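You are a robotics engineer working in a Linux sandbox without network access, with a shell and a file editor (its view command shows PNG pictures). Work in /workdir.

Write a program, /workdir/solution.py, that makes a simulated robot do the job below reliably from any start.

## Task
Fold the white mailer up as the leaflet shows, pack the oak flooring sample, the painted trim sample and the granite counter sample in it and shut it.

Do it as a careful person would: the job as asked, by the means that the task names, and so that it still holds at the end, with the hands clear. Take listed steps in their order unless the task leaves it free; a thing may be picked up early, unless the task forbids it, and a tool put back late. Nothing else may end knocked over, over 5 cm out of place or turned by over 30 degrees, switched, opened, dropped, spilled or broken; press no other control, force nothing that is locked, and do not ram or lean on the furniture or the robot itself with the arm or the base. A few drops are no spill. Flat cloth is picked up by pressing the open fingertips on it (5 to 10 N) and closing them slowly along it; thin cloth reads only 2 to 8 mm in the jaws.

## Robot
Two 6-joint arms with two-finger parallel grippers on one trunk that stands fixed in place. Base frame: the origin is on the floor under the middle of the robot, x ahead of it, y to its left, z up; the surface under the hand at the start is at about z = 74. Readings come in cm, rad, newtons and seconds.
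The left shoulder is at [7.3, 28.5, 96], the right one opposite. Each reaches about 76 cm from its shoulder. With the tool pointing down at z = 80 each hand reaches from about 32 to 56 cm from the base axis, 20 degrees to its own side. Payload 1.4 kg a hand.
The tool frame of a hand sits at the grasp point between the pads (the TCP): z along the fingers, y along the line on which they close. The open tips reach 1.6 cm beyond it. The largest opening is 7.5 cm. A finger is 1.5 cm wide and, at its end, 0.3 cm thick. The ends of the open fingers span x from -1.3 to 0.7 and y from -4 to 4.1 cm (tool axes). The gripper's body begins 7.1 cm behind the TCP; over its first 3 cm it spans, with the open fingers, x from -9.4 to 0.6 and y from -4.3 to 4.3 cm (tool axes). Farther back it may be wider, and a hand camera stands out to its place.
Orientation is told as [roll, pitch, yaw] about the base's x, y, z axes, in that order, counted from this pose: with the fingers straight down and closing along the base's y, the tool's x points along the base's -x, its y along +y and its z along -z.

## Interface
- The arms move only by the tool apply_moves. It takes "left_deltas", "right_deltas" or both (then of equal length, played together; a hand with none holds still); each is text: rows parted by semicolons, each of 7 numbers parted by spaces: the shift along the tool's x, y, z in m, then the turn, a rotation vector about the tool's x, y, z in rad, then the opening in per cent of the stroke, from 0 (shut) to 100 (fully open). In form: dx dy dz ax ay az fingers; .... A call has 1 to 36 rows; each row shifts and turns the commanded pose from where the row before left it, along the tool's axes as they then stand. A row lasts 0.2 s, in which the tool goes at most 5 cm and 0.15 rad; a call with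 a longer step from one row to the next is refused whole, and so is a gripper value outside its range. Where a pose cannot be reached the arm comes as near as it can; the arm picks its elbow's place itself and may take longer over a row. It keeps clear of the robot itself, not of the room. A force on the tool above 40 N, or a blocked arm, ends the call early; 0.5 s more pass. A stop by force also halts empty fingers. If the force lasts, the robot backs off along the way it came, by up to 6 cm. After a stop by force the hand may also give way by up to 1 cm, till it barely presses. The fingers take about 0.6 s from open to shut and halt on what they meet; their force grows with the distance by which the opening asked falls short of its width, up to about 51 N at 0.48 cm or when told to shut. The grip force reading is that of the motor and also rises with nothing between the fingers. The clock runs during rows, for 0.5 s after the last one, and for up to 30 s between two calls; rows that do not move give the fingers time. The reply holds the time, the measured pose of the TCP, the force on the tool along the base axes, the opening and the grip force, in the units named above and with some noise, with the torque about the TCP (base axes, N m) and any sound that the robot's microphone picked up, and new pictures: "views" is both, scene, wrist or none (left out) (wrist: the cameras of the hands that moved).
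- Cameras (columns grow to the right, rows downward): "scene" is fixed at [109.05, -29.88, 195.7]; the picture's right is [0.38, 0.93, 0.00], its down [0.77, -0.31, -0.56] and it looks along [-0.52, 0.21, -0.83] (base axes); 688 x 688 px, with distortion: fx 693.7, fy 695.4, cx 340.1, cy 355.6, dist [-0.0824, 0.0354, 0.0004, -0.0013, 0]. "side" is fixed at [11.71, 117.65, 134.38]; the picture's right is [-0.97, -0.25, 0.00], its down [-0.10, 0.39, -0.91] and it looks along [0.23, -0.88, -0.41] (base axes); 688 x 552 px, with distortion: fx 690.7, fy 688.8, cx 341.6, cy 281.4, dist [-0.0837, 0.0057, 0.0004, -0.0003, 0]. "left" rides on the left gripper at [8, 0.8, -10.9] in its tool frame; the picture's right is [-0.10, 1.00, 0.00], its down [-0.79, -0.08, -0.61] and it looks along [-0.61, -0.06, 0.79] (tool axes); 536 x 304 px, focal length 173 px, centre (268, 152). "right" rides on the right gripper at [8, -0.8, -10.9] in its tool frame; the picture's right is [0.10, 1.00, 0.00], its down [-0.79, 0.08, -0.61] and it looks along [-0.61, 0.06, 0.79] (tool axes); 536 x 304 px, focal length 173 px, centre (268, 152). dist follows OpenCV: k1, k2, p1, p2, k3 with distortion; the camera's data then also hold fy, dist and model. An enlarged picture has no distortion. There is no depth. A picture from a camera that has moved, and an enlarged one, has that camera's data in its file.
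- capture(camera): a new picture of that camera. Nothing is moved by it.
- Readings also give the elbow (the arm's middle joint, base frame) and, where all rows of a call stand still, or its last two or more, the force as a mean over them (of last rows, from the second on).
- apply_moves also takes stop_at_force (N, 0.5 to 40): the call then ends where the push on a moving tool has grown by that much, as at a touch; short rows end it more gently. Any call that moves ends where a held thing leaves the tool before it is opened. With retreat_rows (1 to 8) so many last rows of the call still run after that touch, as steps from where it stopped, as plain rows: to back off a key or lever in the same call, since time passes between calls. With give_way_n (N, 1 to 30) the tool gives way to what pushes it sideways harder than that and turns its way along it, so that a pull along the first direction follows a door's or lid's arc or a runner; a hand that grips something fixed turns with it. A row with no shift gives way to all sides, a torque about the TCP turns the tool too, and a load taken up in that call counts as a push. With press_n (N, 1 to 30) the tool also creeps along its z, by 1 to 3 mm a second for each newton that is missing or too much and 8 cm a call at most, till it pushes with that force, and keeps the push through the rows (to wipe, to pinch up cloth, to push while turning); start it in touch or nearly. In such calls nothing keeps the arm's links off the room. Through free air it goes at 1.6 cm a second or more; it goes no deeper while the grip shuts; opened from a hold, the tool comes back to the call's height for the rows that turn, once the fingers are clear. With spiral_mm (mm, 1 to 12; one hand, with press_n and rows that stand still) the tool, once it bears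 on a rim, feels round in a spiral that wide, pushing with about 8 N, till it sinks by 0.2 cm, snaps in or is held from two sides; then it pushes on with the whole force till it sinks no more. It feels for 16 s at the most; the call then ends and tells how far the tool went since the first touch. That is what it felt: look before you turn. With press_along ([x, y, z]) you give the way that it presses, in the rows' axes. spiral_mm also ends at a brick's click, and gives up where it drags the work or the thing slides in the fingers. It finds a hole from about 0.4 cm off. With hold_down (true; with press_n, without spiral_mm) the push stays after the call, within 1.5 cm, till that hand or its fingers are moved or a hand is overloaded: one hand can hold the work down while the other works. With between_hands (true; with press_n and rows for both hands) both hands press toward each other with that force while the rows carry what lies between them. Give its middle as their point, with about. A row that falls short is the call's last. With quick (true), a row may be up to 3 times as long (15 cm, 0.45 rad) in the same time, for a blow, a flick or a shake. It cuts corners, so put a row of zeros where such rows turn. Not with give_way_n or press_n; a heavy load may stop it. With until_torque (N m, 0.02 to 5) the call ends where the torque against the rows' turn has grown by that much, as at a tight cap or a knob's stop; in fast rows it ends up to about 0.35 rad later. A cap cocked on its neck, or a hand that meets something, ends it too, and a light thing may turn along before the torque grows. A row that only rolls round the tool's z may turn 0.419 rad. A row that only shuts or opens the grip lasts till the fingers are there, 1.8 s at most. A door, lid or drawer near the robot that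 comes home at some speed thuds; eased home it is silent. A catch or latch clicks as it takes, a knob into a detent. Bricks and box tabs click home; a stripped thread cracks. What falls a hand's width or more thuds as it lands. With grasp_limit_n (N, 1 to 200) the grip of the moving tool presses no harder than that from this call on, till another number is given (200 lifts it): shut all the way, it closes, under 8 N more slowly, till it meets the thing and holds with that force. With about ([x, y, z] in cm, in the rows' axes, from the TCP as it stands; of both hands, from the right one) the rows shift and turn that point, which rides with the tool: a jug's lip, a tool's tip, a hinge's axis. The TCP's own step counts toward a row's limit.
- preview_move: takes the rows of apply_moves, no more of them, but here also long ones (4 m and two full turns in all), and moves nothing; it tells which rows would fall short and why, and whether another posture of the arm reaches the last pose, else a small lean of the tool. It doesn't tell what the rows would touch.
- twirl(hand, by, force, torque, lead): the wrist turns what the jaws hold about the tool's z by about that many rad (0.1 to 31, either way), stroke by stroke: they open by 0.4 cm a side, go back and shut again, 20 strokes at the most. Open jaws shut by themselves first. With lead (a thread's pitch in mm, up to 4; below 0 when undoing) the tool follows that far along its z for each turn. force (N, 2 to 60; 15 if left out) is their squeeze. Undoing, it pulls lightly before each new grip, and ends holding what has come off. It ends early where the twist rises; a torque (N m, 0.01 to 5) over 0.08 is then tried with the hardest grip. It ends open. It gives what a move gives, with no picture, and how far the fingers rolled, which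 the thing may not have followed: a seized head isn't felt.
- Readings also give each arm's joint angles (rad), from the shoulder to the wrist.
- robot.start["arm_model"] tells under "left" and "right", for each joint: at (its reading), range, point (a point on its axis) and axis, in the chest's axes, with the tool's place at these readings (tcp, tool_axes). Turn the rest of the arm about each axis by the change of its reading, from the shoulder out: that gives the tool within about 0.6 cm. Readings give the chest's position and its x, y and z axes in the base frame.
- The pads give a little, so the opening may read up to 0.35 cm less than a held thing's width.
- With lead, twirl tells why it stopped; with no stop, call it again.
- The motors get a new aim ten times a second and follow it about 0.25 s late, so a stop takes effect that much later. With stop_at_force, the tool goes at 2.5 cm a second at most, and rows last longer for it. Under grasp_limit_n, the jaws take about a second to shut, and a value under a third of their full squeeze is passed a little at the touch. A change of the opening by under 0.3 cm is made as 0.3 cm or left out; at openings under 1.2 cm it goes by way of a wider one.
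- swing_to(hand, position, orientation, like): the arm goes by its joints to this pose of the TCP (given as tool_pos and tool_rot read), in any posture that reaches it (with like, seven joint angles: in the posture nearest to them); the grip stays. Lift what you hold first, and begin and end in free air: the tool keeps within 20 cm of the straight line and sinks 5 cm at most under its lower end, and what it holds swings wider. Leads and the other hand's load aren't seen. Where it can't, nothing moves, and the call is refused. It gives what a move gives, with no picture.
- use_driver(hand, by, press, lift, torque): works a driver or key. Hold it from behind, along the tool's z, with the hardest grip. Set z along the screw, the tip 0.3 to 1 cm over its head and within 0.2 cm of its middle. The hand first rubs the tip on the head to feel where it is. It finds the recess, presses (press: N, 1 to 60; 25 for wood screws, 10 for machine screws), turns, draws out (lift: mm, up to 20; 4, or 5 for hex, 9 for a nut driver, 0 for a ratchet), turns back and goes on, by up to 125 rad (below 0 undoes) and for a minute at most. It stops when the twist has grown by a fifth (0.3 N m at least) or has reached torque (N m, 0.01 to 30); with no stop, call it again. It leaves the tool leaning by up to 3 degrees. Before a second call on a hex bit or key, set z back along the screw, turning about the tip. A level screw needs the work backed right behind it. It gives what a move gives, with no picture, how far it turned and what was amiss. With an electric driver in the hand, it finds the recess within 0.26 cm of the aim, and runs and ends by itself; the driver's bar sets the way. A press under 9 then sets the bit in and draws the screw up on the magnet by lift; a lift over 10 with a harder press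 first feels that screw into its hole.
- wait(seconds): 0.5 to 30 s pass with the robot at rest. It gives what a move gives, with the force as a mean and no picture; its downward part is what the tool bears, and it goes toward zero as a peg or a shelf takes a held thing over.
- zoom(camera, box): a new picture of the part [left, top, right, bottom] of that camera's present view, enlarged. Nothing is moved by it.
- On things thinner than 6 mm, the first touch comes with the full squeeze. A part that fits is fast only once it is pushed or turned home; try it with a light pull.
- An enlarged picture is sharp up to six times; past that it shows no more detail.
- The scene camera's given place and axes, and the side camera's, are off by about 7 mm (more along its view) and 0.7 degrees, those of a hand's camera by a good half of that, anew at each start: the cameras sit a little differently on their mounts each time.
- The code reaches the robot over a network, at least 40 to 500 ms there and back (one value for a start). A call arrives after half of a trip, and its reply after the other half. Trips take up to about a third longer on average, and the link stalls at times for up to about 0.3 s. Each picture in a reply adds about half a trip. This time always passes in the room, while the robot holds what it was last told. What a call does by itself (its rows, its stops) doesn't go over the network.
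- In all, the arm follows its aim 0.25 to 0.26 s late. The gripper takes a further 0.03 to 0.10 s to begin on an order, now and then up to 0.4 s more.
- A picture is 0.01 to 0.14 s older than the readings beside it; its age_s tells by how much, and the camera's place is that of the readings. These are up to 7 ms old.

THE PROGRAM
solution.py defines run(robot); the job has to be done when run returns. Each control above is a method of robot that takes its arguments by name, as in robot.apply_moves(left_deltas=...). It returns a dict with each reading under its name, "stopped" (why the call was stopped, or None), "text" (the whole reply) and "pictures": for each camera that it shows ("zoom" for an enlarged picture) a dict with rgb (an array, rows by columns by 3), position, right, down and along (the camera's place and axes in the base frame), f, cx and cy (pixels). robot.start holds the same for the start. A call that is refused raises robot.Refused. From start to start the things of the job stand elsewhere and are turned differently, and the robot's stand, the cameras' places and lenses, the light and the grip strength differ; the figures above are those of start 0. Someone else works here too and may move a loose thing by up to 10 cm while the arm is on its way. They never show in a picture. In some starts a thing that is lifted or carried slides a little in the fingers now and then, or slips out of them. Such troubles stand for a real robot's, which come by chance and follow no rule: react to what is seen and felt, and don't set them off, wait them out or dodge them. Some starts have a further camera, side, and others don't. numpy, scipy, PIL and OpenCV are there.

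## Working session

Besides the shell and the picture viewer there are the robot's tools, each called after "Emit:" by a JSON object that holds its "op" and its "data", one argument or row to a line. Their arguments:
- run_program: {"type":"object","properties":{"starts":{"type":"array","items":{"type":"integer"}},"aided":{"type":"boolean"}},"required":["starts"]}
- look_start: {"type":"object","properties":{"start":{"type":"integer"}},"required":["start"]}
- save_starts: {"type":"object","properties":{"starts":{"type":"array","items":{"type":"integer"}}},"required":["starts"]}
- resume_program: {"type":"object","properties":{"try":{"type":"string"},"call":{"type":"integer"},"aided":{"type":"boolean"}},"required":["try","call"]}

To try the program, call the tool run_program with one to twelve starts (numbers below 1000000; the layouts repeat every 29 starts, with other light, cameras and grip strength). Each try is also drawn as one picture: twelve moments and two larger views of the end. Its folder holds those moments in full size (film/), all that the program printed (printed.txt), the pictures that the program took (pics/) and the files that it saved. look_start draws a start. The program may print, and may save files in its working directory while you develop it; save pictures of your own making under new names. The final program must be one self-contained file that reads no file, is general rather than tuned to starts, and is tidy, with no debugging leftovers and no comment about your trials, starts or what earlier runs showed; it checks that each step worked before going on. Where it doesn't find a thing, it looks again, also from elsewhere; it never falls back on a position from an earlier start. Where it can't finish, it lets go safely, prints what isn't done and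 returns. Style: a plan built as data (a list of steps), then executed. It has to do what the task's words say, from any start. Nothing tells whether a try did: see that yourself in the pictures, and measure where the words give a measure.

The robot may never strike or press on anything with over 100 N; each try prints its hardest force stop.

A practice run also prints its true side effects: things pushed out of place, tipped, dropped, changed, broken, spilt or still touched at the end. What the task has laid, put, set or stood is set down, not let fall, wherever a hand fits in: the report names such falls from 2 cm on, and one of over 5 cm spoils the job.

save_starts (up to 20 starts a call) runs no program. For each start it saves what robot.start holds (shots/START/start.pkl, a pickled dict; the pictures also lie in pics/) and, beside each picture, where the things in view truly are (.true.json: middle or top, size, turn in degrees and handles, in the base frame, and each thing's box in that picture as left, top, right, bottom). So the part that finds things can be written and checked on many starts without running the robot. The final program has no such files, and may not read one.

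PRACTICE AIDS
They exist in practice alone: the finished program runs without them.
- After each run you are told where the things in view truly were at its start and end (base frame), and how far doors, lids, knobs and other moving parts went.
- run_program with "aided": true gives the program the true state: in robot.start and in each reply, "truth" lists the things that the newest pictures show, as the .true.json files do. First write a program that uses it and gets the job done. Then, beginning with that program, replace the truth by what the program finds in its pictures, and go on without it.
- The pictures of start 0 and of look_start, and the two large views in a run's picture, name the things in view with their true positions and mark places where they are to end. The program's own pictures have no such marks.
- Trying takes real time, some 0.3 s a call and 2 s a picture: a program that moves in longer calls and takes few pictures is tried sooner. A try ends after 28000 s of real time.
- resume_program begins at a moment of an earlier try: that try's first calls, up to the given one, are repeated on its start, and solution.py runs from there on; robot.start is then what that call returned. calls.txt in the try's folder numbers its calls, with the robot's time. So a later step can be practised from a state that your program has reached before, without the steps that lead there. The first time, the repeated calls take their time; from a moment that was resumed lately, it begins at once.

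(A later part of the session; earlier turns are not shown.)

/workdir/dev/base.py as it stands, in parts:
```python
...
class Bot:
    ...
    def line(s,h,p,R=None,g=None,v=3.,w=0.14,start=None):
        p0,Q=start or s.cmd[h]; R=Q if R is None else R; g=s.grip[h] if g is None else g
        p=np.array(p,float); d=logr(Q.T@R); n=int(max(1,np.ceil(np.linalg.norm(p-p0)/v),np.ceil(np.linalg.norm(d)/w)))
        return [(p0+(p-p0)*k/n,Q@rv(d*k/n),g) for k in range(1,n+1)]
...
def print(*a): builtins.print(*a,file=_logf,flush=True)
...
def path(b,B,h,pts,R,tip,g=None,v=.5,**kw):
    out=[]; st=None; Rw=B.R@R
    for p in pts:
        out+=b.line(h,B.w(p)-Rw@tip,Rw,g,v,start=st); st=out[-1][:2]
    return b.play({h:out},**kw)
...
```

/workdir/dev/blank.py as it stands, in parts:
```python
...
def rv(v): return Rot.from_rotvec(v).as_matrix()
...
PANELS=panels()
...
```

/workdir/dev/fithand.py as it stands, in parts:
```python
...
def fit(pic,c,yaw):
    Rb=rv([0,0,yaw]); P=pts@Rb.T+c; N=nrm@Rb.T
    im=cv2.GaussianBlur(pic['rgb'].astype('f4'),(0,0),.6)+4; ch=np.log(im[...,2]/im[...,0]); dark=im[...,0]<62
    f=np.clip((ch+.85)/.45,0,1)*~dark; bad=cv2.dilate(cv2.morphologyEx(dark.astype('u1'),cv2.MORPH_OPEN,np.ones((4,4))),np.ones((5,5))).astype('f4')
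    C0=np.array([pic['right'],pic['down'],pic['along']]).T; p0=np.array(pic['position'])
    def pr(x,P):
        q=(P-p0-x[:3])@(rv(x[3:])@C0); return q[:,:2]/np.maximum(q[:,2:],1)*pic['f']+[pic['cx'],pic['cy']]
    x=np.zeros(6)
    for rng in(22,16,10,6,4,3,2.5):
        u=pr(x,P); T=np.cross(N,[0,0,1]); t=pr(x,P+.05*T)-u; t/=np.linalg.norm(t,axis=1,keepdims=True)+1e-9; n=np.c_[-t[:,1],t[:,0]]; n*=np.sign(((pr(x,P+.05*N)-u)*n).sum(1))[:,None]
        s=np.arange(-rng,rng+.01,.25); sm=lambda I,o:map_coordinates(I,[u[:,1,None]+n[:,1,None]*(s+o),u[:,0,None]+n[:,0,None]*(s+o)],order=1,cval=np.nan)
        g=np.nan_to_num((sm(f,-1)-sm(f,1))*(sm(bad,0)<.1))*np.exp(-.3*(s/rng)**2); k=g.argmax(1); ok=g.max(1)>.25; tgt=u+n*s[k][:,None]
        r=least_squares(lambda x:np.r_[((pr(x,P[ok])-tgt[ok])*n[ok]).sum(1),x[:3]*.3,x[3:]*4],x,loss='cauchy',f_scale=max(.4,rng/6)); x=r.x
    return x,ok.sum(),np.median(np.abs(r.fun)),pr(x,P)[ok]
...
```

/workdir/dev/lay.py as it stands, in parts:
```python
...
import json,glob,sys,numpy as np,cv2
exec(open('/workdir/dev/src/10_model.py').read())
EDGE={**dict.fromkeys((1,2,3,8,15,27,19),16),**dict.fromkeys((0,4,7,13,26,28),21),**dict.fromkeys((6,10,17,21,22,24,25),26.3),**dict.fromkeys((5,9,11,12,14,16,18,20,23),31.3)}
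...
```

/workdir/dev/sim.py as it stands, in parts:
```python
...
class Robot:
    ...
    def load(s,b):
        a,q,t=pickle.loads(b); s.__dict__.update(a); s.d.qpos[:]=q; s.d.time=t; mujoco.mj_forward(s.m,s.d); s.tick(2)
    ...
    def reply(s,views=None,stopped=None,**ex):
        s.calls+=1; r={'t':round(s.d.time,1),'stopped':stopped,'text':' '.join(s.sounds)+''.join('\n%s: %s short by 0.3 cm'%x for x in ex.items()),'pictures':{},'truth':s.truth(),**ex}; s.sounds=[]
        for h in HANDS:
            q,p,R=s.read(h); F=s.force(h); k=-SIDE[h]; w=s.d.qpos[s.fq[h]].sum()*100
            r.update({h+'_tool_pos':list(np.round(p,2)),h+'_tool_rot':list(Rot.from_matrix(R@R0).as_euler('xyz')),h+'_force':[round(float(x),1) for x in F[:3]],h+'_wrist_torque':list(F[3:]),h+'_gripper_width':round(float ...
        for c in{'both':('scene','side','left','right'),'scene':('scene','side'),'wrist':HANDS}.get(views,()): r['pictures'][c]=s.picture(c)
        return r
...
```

View /workdir/pics/m.png

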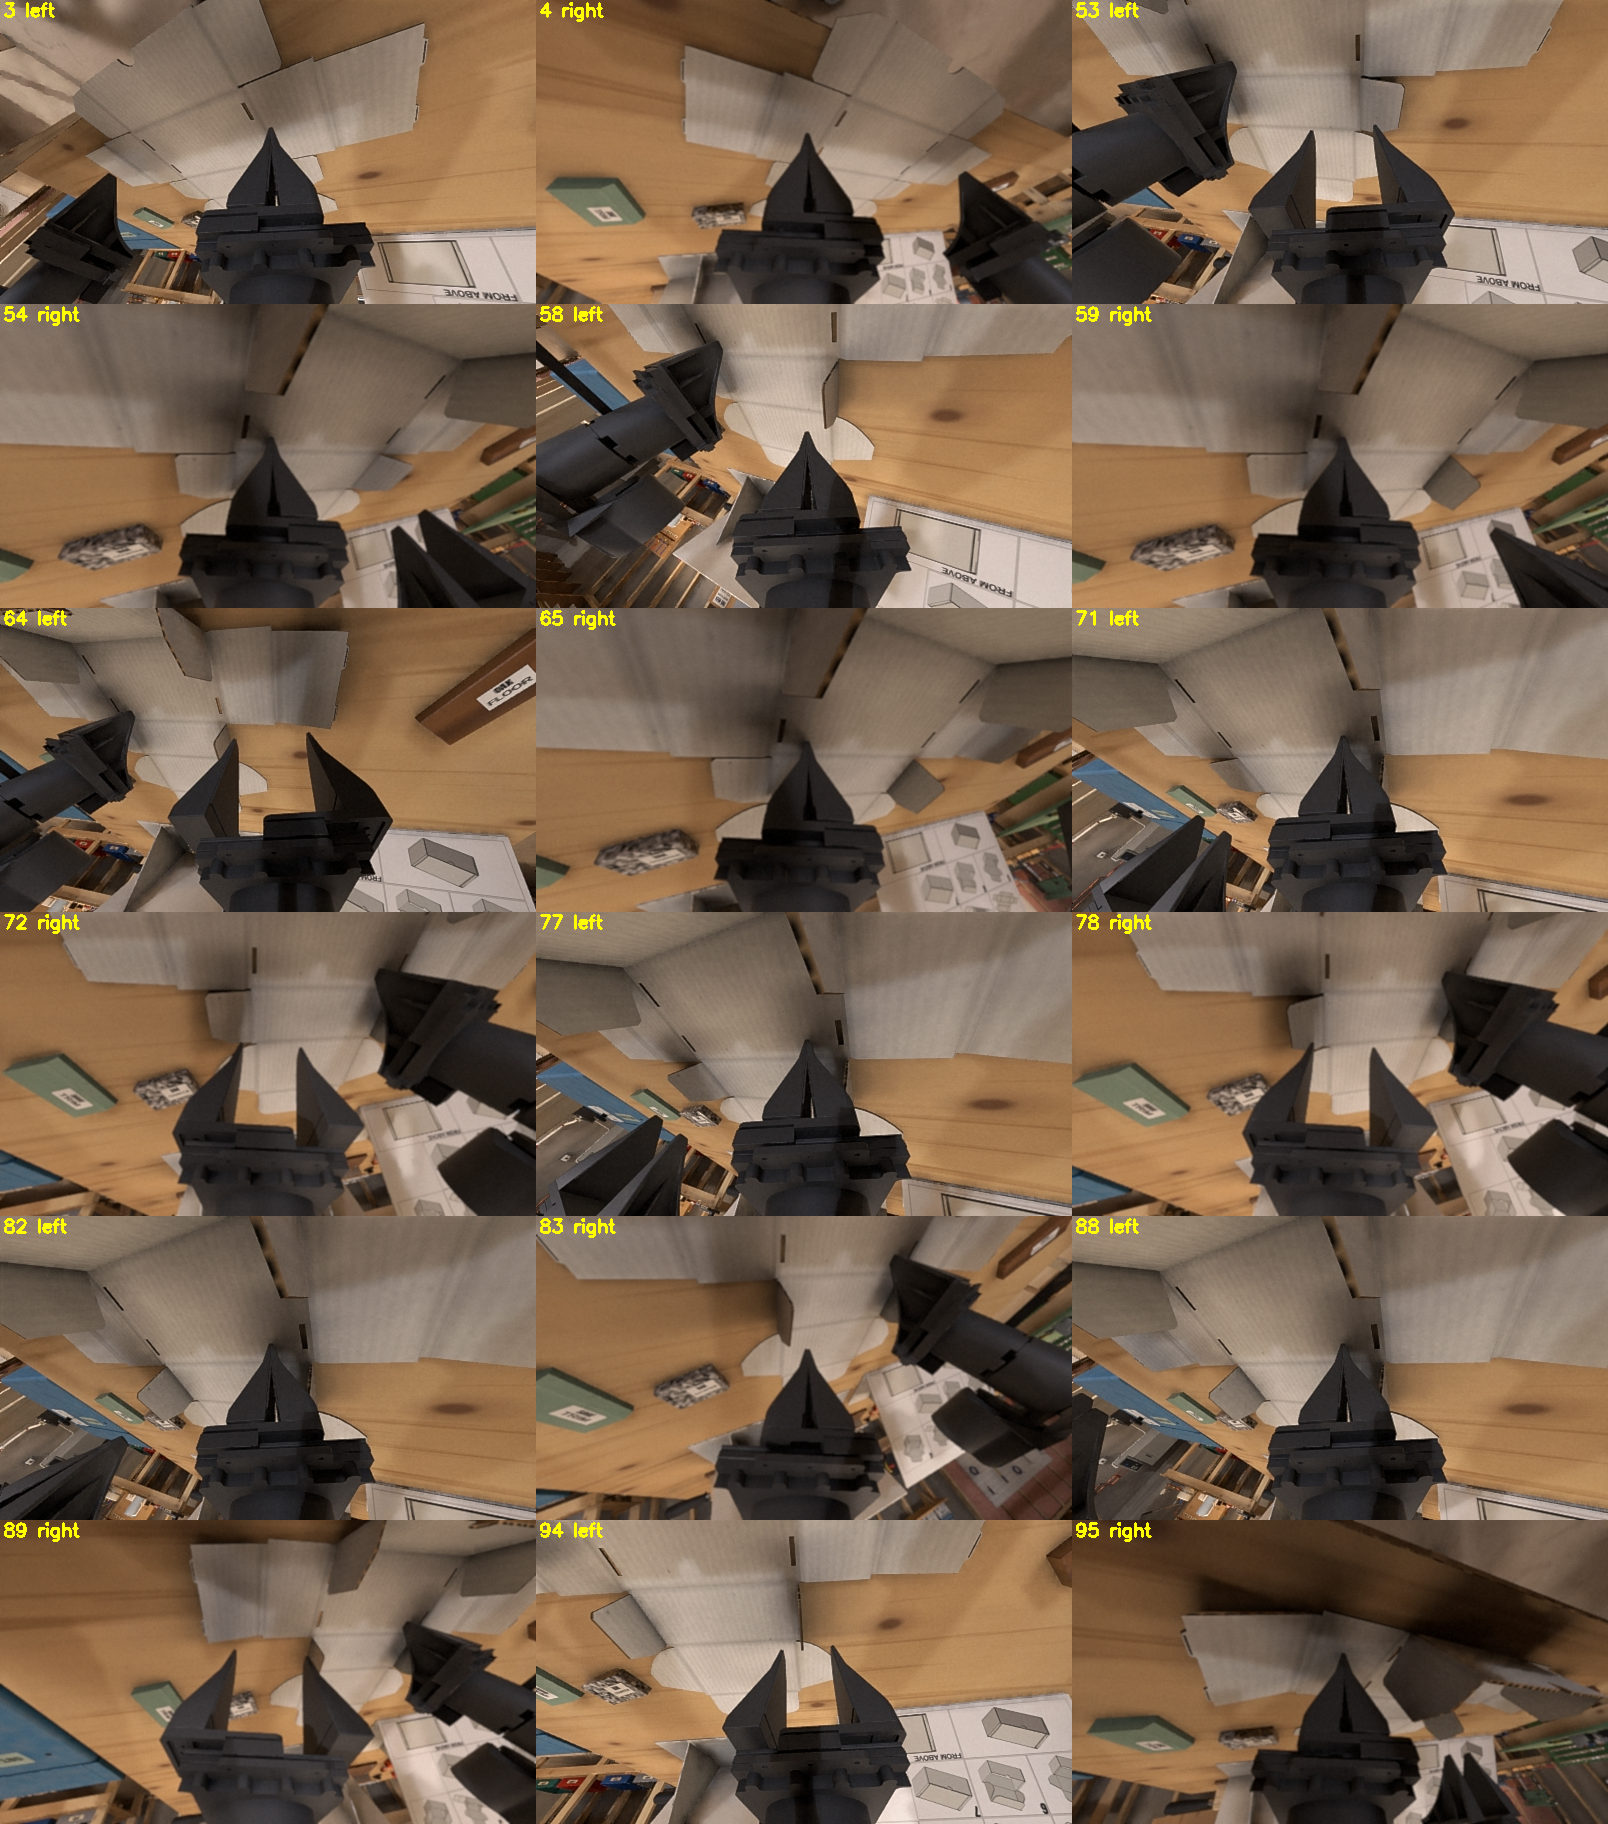

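```bash
cd /workdir/dev; python3 - <<'P'
import pickle,cv2,numpy as np,sys
sys.path.insert(0,'/workdir/dev')
import fithand as fh
from blank import PANELS,rv
print({tuple(sorted(k for k in pickle.load(open('/workdir/shots/%d/start.pkl'%s,'rb'))['pictures']['left'])) for s in range(31)},{(round(p['f']),p['rgb'].shape) for s in range(31) for p in [pickle.load(open('/workdir/shots/%d/start.pkl'%s,'rb'))['pictures']['left']]})
D=pickle.load(open('/workdir/runs/009_start10/pics.pkl','rb'))
K=32; xs=np.arange(-14,30.5,1/K); ys=np.arange(-2,25.5,1/K); acc=0; ws=0
c=np.array([38.4,-13.7,74]); Rb=rv([0,0,np.radians(2)])
for h,pic,q,pose,w in D:
    x,n,e,u=fh.fit(pic,c,np.radians(2))
    C=rv(x[3:])@np.array([pic['right'],pic['down'],pic['along']]).T; p0=pic['position']+x[:3]
    for sg in(1,-1):
        G=np.stack([*np.meshgrid(xs,sg*ys),np.full((len(ys),len(xs)),.3)],-1)@Rb.T+c; Q=(G-p0)@C; U=(Q[...,:2]/np.maximum(Q[...,2:],1)*pic['f']+[pic['cx'],pic['cy']]).astype('f4')
        im=cv2.remap(pic['rgb'],U[...,0],U[...,1],cv2.INTER_CUBIC).astype('f4')
        good=cv2.erode((cv2.morphologyEx((pic['rgb'][...,0]<62).astype('u1'),cv2.MORPH_OPEN,np.ones((5,5)))==0).astype('u1'),np.ones((9,9)))
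        wt=cv2.remap(good.astype('f4'),U[...,0],U[...,1],cv2.INTER_LINEAR)*(Q[...,2]>3)/np.maximum(Q[...,2],3)**6
        acc=acc+im*wt[...,None]; ws=ws+wt
im=np.clip(acc/(ws[...,None]+1e-20)*1.2,0,255).astype('u1')[...,::-1].copy()
for p in PANELS.values():
    cv2.polylines(im,[np.round((np.array(p[3])-[-14,-2])*K).astype('i4')],True,(255,0,0),1)
for x in range(-14,31,2): cv2.putText(im,str(x),(int((x+14)*K)-5,12),0,.4,(0,0,255),1); cv2.line(im,((x+14)*K,14),((x+14)*K,24),(0,0,255))
cv2.imwrite('/workdir/pics/m.png',im)
P
```

```text
{('age_s', 'along', 'cx', 'cy', 'down', 'f', 'position', 'rgb', 'right')} {(173, (304, 536, 3))}
```

View /workdir/pics/m.png

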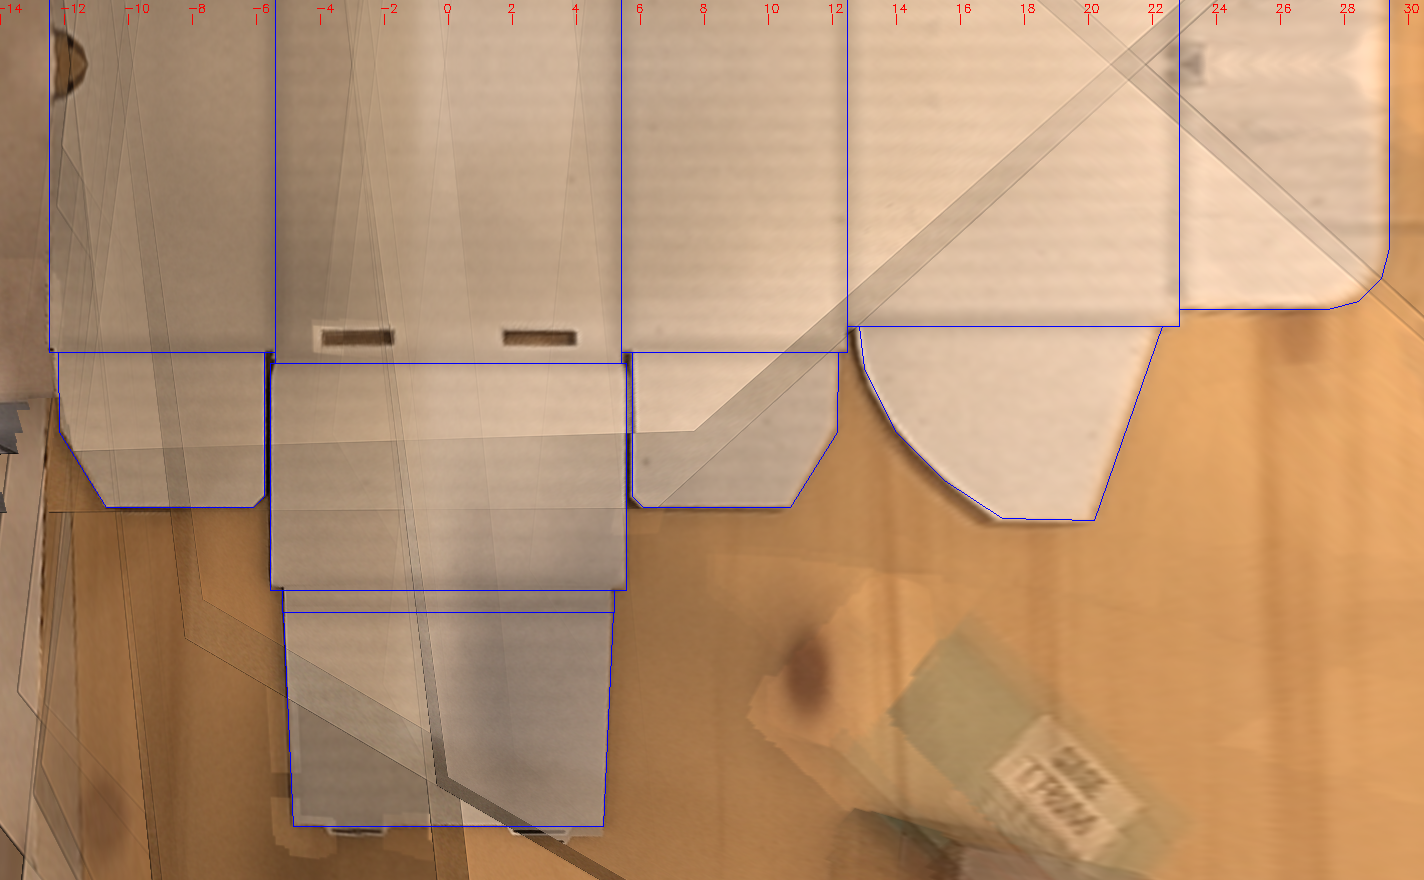

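```bash
cd /workdir; ls dev dev/src dev/exp; wc -l dev/src/*
```

```text
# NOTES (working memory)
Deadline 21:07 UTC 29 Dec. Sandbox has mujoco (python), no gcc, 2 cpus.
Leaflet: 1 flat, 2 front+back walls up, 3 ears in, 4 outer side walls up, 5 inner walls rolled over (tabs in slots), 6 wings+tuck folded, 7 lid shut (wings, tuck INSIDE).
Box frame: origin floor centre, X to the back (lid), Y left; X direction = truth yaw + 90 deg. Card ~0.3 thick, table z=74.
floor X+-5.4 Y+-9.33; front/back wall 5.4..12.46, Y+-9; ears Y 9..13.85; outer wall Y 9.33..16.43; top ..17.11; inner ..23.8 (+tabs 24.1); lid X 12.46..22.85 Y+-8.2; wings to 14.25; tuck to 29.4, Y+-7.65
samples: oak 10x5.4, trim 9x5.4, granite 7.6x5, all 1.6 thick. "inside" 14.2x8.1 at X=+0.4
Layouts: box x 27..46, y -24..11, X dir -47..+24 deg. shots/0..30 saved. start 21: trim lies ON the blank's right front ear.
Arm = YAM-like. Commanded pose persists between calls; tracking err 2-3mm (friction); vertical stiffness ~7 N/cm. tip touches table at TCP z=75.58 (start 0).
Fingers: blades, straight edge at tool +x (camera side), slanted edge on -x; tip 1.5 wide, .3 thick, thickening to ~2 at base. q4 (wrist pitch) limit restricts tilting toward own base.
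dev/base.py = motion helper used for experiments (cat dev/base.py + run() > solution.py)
REAL SIM IS SLOW: ~8 s real per sim s + ~4.5 min overhead per run. log to log.txt not print (reply echoes prints). dev/last.sh shows log+montage (pics/m.png)
Friction-lift of flat flap edge w/ fingertip works up to ~20deg w/ 4-8N preload (lateral arm stiffness ~2.7N/cm, deadband .5cm), then slips; crease elastic at <=8deg, k~0.8 Ncm/deg per 10.5cm. Holding with 12N slid at ~9N push.
Starts in one run_program call run IN PARALLEL (>=4). Reply costs ~1.5k tokens per start. dev/lg.sh RUN shows log; dev/mont.py RUN 'pattern' cols width -> pics/m.png
Friction lift WORKS with open jaws, INNER pad face of outer finger, tool tilt 10deg toward flap, N=7.5N radial + 2.5N tangential, hold hand ~22N (ear to 83deg, inner wall to 68). Outer face of closed fingers slipped at 22deg.
Crease set: 83->40, 68->33, 22->8.5, 6->0.4; peak moment at ~15deg then softens. When a row is 'out of reach' the commanded pose resets (must resync).
Run 009: ear set: 70->33,118->59,154->78,172->92 (1s), 172 held +5s ->103 (CREEP). inner wall 154/top 26 -> 82/10 (inner yields first, top little). Over-bend by pushing with closed tip along arc r=3.6..5 works.
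Single-point hold: blank PIVOTS if push line misses the hold point (start 24).
data: runs/009_start3/prev.pkl (previews), runs/009_start10/pics.pkl (hand cam pics), runs/009_*/log.pkl (cmd vs readings)
dev:
A.txt
B.txt
C.txt
a.py
b.py
base.py
blank.py
build.sh
c.py
calib.py
calls.py
coll.py
coll2.py
coll3.py
coll4.py
coll5.py
coll6.py
edges.py
exp
fithand.py
fitk.py
hs.py
kin.py
l14.py
lay.py
lg.sh
mont.py
oh.py
pre.py
rectall.py
rectbase.py
rho.py
sim.py
src
st
static.py
t.py

dev/exp:
e11.py
e14.py
e15.py
e16.py
e17.py
e18.py
head.py

dev/src:
10_model.py
20_arm.py
30_truth.py
40_hands.py
50_steps.py
  109 dev/src/10_model.py
  179 dev/src/20_arm.py
   26 dev/src/30_truth.py
  141 dev/src/40_hands.py
  245 dev/src/50_steps.py
  700 total
```

```bash
cd /workdir/dev; cat src/10_model.py src/20_arm.py
```

```text
"""Folds the white mailer, packs the three samples in it and shuts it.

Lengths are in cm, forces in N. The mailer's frame has its origin on the table under the middle
of its floor, X toward the lid and Y to the left. Moves are written for the left side and
mirrored for the right one.
"""
import re
from collections import namedtuple

import cv2
import numpy as np
from scipy.spatial.transform import Rotation

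X, Y, Z = np.eye(3)
LEFT, RIGHT = 1, -1
SIDES = (LEFT, RIGHT)
NAME = {LEFT: "left", RIGHT: "right"}
TABLE = 74.0
CARD = 0.3


class Trouble(Exception):
    """A step did not come out as it should."""


def vec(*parts):
    return np.array(parts, float)


def unit(v):
    return v / np.linalg.norm(v)


def cos(degrees):
    return np.cos(np.radians(degrees))


def sin(degrees):
    return np.sin(np.radians(degrees))


def cross(a, b):
    return np.array([a[1] * b[2] - a[2] * b[1], a[2] * b[0] - a[0] * b[2], a[0] * b[1] - a[1] * b[0]])


def rotation(vector):
    return cv2.Rodrigues(np.asarray(vector, float))[0]


def rotvec(matrix):
    return Rotation.from_matrix(matrix).as_rotvec()


def about(axis, degrees):
    return rotation(np.radians(degrees) * axis)


def wrapped(degrees, period=360):
    return (degrees + period / 2) % period - period / 2


# ---------------------------------------------------------------- the blank

Panel = namedtuple("Panel", "parent hinge axis outline")


def cut_blank():
    """The flat blank's panels, parents first; a positive angle about `axis` folds a panel up."""
    def both_halves(half):
        return half + [(x, -y) for x, y in half[::-1]]

    panels = {
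        "floor": (None, (0, 0), Z, both_halves([(-5.4, 9.33), (5.4, 9.33)])),
        "front wall": ("floor", (-5.4, 0), Y, both_halves([(-5.4, 9), (-12.46, 9)])),
        "back wall": ("floor", (5.4, 0), -Y, both_halves([(5.4, 9), (12.46, 9)])),
        "lid": ("back wall", (12.46, 0), -Y, both_halves([(12.46, 8.2), (22.85, 8.2)])),
        "tuck": ("lid", (22.85, 0), -Y,
                 both_halves([(22.85, 7.65), (27.5, 7.65), (28.45, 7.4), (29.15, 6.7), (29.4, 5.75)])),
    }
    ear = [(5.75, 9), (12.2, 9), (12.15, 11.5), (10.7, 13.85), (6.1, 13.85), (5.75, 13.5)]
    wing = [(12.85, 8.2), (22.3, 8.2), (20.2, 14.25), (17.3, 14.2), (15.5, 13), (14, 11.5), (13, 9.5)]
    for side in SIDES:
        own = NAME[side] + " "
        for name, parent, outline in (
                ("front ear", "front wall", [(-x, y) for x, y in ear]),
                ("back ear", "back wall", ear),
                ("outer wall", "floor", [(-5.55, 9.33), (5.55, 9.33), (5.55, 16.43), (-5.55, 16.43)]),
                ("wall top", own + "outer wall", [(-5.2, 16.43), (5.2, 16.43), (5.2, 17.11), (-5.2, 17.11)]),
                ("inner wall", own + "wall top", [(-5.15, 17.11), (5.15, 17.11), (4.85, 23.8), (-4.85, 23.8)]),
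                ("wing", "lid", wing)):
            panels[own + name] = (parent, (0, side * outline[0][1]), side * X, [(x, side * y) for x, y in outline])
    return {name: Panel(parent, vec(*hinge, CARD / 2), axis, np.array([(x, y, CARD / 2) for x, y in outline]))
            for name, (parent, hinge, axis, outline) in panels.items()}


PANELS = cut_blank()
CREASES = [name for name in PANELS if name != "floor"]


def panel_frames(angles):
    """Each panel's rotation and shift from its flat place, given the creases' angles in degrees."""
    frames = {"floor": (np.eye(3), np.zeros(3))}
    for name in CREASES:
        panel = PANELS[name]
        turn, (parent_turn, parent_shift) = about(panel.axis, angles[name]), frames[panel.parent]
        frames[name] = (parent_turn @ turn, parent_turn @ (panel.hinge - turn @ panel.hinge) + parent_shift)
    return frames


# ---------------------------------------------------------------- the arms

DOWN = np.diag([-1.0, 1.0, -1.0])
FINGERTIP = vec(0, 0, 1.6)
FULL_GAP = 7.5

Key = namedtuple("Key", "position turn gap push pace")
Key.__doc__ = "A TCP pose with the jaws' gap, the force that the fingertips exert and the cm per row on the way there."


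class Arm:
    """Kinematics and joint springs of one arm, and what it was last told."""

    UPPER, FORE, KINK, WRIST, TOOL = 26.4, 25.224, 0.2402, 7.41, vec(4.43, 0, 16.61)
    LOW = vec(-2.58, -1.535, 0.035, -1.535, -1.535, -2.059)
    HIGH = vec(2.58, 2.059, 3.054, 1.535, 1.535, 2.059)
    STIFFNESS = vec(7000, 6900, 6300, 1570, 1280, 1120)
    FRICTION = vec(30, 70, 65, 14, 12, 7)

    def __init__(self, side, reply):
        self.side, self.name, self.base = side, NAME[side], vec(6, 30 * side, 96)
        self.offset = np.zeros(6)
        self.trim = np.zeros(6)
        self.lead = np.zeros(6)
        self.read(reply)
        self.take_over(self.gap)
        if np.linalg.norm(rotvec(self.told[1] @ DOWN)) < 0.04:
            self.told = (self.told[0], DOWN)

    def read(self, reply):
        self.reading = (np.array(reply[self.name + "_tool_pos"], float),
                        Rotation.from_euler("xyz", reply[self.name + "_tool_rot"]).as_matrix() @ DOWN)
        self.joints = self.solve(*self.reading)[0]
        self.gap = reply[self.name + "_gripper_width"]
        self.force = np.array(reply[self.name + "_force"], float)

    def take_over(self, gap):
        """Goes on from where the arm stands."""
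        self.told = self.reading
        self.key = Key(*self.pose(), gap, np.zeros(3), 3)
        self.aim = self.joints + self.offset

    def fall_back(self, before, after, lack):
        """Goes on from a row that ended so many cm short."""
        (position, turn), self.key, self.aim = after
        step = position - before[0][0]
        self.told = (position - step * min(1, lack / (np.linalg.norm(step) + 1e-9)), turn)

    def pose(self):
        return self.chain(self.joints + self.offset)[:2]

    def chain(self, q):
        """The TCP's position and turn, and a point on each joint's axis with that axis."""
        out = vec(np.cos(q[0]), np.sin(q[0]), 0)
        across = vec(-out[1], out[0], 0)

        def ray(angle):
            return np.sin(angle) * out + np.cos(angle) * Z

        shoulder = self.base + 2 * out
        elbow = shoulder + self.UPPER * ray(q[1])
        pitch = elbow + self.FORE * ray(q[1] + q[2] - self.KINK)
        link, yaw_axis = ray(q[1:4].sum()), ray(q[1:4].sum() + np.pi / 2)
        wrist = pitch + self.WRIST * link
        z = np.cos(q[4]) * link + np.sin(q[4]) * cross(yaw_axis, link)
        x = np.cos(q[5]) * yaw_axis + np.sin(q[5]) * cross(z, yaw_axis)
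        turn = np.column_stack([x, cross(z, x), z])
        return (wrist + turn @ self.TOOL, turn, np.array([self.base, shoulder, elbow, pitch, wrist, wrist]),
                np.array([Z, across, across, across, yaw_axis, z]))

    def solve(self, position, turn):
        """The joint angles of a pose, and by how many rad they keep off the nearest limit."""
        wrist, z = position - turn @ self.TOOL - self.base, turn[:, 2]
        swing = np.arctan2(wrist[1], wrist[0])
        out = vec(np.cos(swing), np.sin(swing), 0)
        yaw = -np.arcsin(np.clip(z @ vec(-out[1], out[0], 0), -1, 1))
        dip = np.arctan2(z @ out, z[2]) % (2 * np.pi)
        yaw_axis = np.cos(dip) * out - np.sin(dip) * Z
        roll = np.arctan2(turn[:, 0] @ cross(z, yaw_axis), turn[:, 0] @ yaw_axis)
        far, high = wrist @ out - 2 - self.WRIST * np.sin(dip), wrist[2] - self.WRIST * np.cos(dip)
        span = np.hypot(far, high)
        bend = np.arccos(np.clip((span ** 2 - self.UPPER ** 2 - self.FORE ** 2) / (2 * self.UPPER * self.FORE), -1, 1))
        lift = np.arctan2(far, high) - np.arctan2(self.FORE * np.sin(bend), self.UPPER + self.FORE * np.cos(bend))
        q = vec(swing, lift, bend + self.KINK, dip - lift - bend - self.KINK, yaw, roll)
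        return q, min((q - self.LOW).min(), (self.HIGH - q).min(), (self.UPPER + self.FORE - span) / 10)

    def torques(self, q, push):
        position, turn, points, axes = self.chain(q)
        return np.cross(axes, position + turn @ FINGERTIP - points) @ push

    def row(self, key):
        """The row that brings the true hand to the key, allowing for soft joints and their friction."""
        q, margin = self.solve(key.position, key.turn)
        if margin < 0 and not getattr(self, 'warned', 0): self.warned = 1; log('      IK', self.name, np.round(q, 2), '%.2f' % margin)
        slack = self.FRICTION / self.STIFFNESS
        self.lead = np.clip(self.lead + q - self.aim, -slack, slack)
        order = q - self.offset + self.trim + self.lead + self.torques(q, key.push) / self.STIFFNESS
        position, turn = self.chain(np.clip(order, self.LOW + 0.01, self.HIGH - 0.01))[:2]
        shift, spin = self.told[1].T @ (position - self.told[0]), rotvec(self.told[1].T @ turn)
        shift, spin = (np.round(v * min(1, most / (np.linalg.norm(v) + 1e-9)), 5)
                       for v, most in ((shift / 100, 0.049), (spin, 0.148)))
        self.told = (self.told[0] + self.told[1] @ shift * 100, self.told[1] @ rotation(spin))
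        self.key, self.aim = key, q
        return " ".join("%.5f" % v for v in (*shift, *spin)) + " %.1f" % min(100, 100 * key.gap / FULL_GAP)

    def between(self, keys):
        """One key for each row on straight lines through the keys."""
        rows, last = [], self.key
        for key in keys:
            spin = rotvec(last.turn.T @ key.turn)
            count = int(max(1, *np.ceil([np.linalg.norm(key.position - last.position) / key.pace - 1e-6,
                                         np.linalg.norm(spin) / 0.13, np.linalg.norm(key.push - last.push) / 6,
                                         abs(key.gap - last.gap) / 2.6])))
            for share in np.arange(1, count + 1) / count:
                position, gap, push = (a + (b - a) * share for a, b in (
                    (last.position, key.position), (last.gap, key.gap), (last.push, key.push)))
                rows.append(Key(position, last.turn @ rotation(spin * share), gap, push, key.pace))
            last = key
        return rows

    def swing(self, start, end):
        """Keys from one pose to another by the joints."""
        a, b = self.solve(start.position, start.turn)[0], self.solve(end.position, end.turn)[0]
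        coarse = [self.chain(q)[:2] for q in np.linspace(a, b, 9)]
        count = int(1 + 8 * max(max(np.linalg.norm(p - q) / 4.2, np.linalg.norm(rotvec(r.T @ s)) / 0.125)
                                for (p, r), (q, s) in zip(coarse, coarse[1:])))
        return [Key(*self.chain(a + (b - a) * share)[:2], start.gap + (end.gap - start.gap) * share, end.push, 4.5)
                for share in np.arange(1, count + 1) / count]


class Rig:
    """Plays keys on the two arms."""

    def __init__(self, robot):
        self.robot, self.reply = robot, robot.start
        self.arms = {side: Arm(side, robot.start) for side in SIDES}

    def take(self, reply):
        self.reply = reply
        for arm in self.arms.values():
            arm.read(reply)
        return reply

    def move(self, paths, **options):
        """Plays a list of keys on each of the given sides, together."""
        rows = {side: self.arms[side].between(keys) for side, keys in paths.items()}
        count = max(map(len, rows.values()))
        rows = {side: keys + keys[-1:] * (count - len(keys)) for side, keys in rows.items()}
        for first in range(0, count, 36):
            deltas, trail = {}, {}
            for side, keys in rows.items():
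                arm = self.arms[side]
                trail[side], texts = [(arm.told, arm.key, arm.aim)], []
                for key in keys[first:first + 36]:
                    texts.append(arm.row(key))
                    trail[side].append((arm.told, arm.key, arm.aim))
                deltas[NAME[side] + "_deltas"] = ";".join(texts)
            reply = self.take(self.robot.apply_moves(**deltas, **options))
            if reply["stopped"]:
                for side in rows:
                    self.arms[side].take_over(self.arms[side].key.gap)
                raise Trouble(reply["stopped"])
            short = re.findall(r"(left|right) hand out of reach.*?row (\d+).*?short by ([\d.]+) cm", reply["text"])
            if short:
                row = min(int(number) for _, number, _ in short)
                for side in rows:
                    lack = sum(float(cm) for name, _, cm in short if name == NAME[side])
                    self.arms[side].fall_back(trail[side][row - 1], trail[side][row], lack)
                raise Trouble("the %s hand fell short" % short[0][0])

    def settle(self, side):
        """In free air, takes up what the arm lacks to its key."""
        arm = self.arms[side]
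        arm.trim = np.clip(arm.trim + 0.8 * (arm.aim - arm.joints - arm.offset), -0.05, 0.05)

    def wait(self, seconds):
        self.take(self.robot.wait(seconds=seconds))
```

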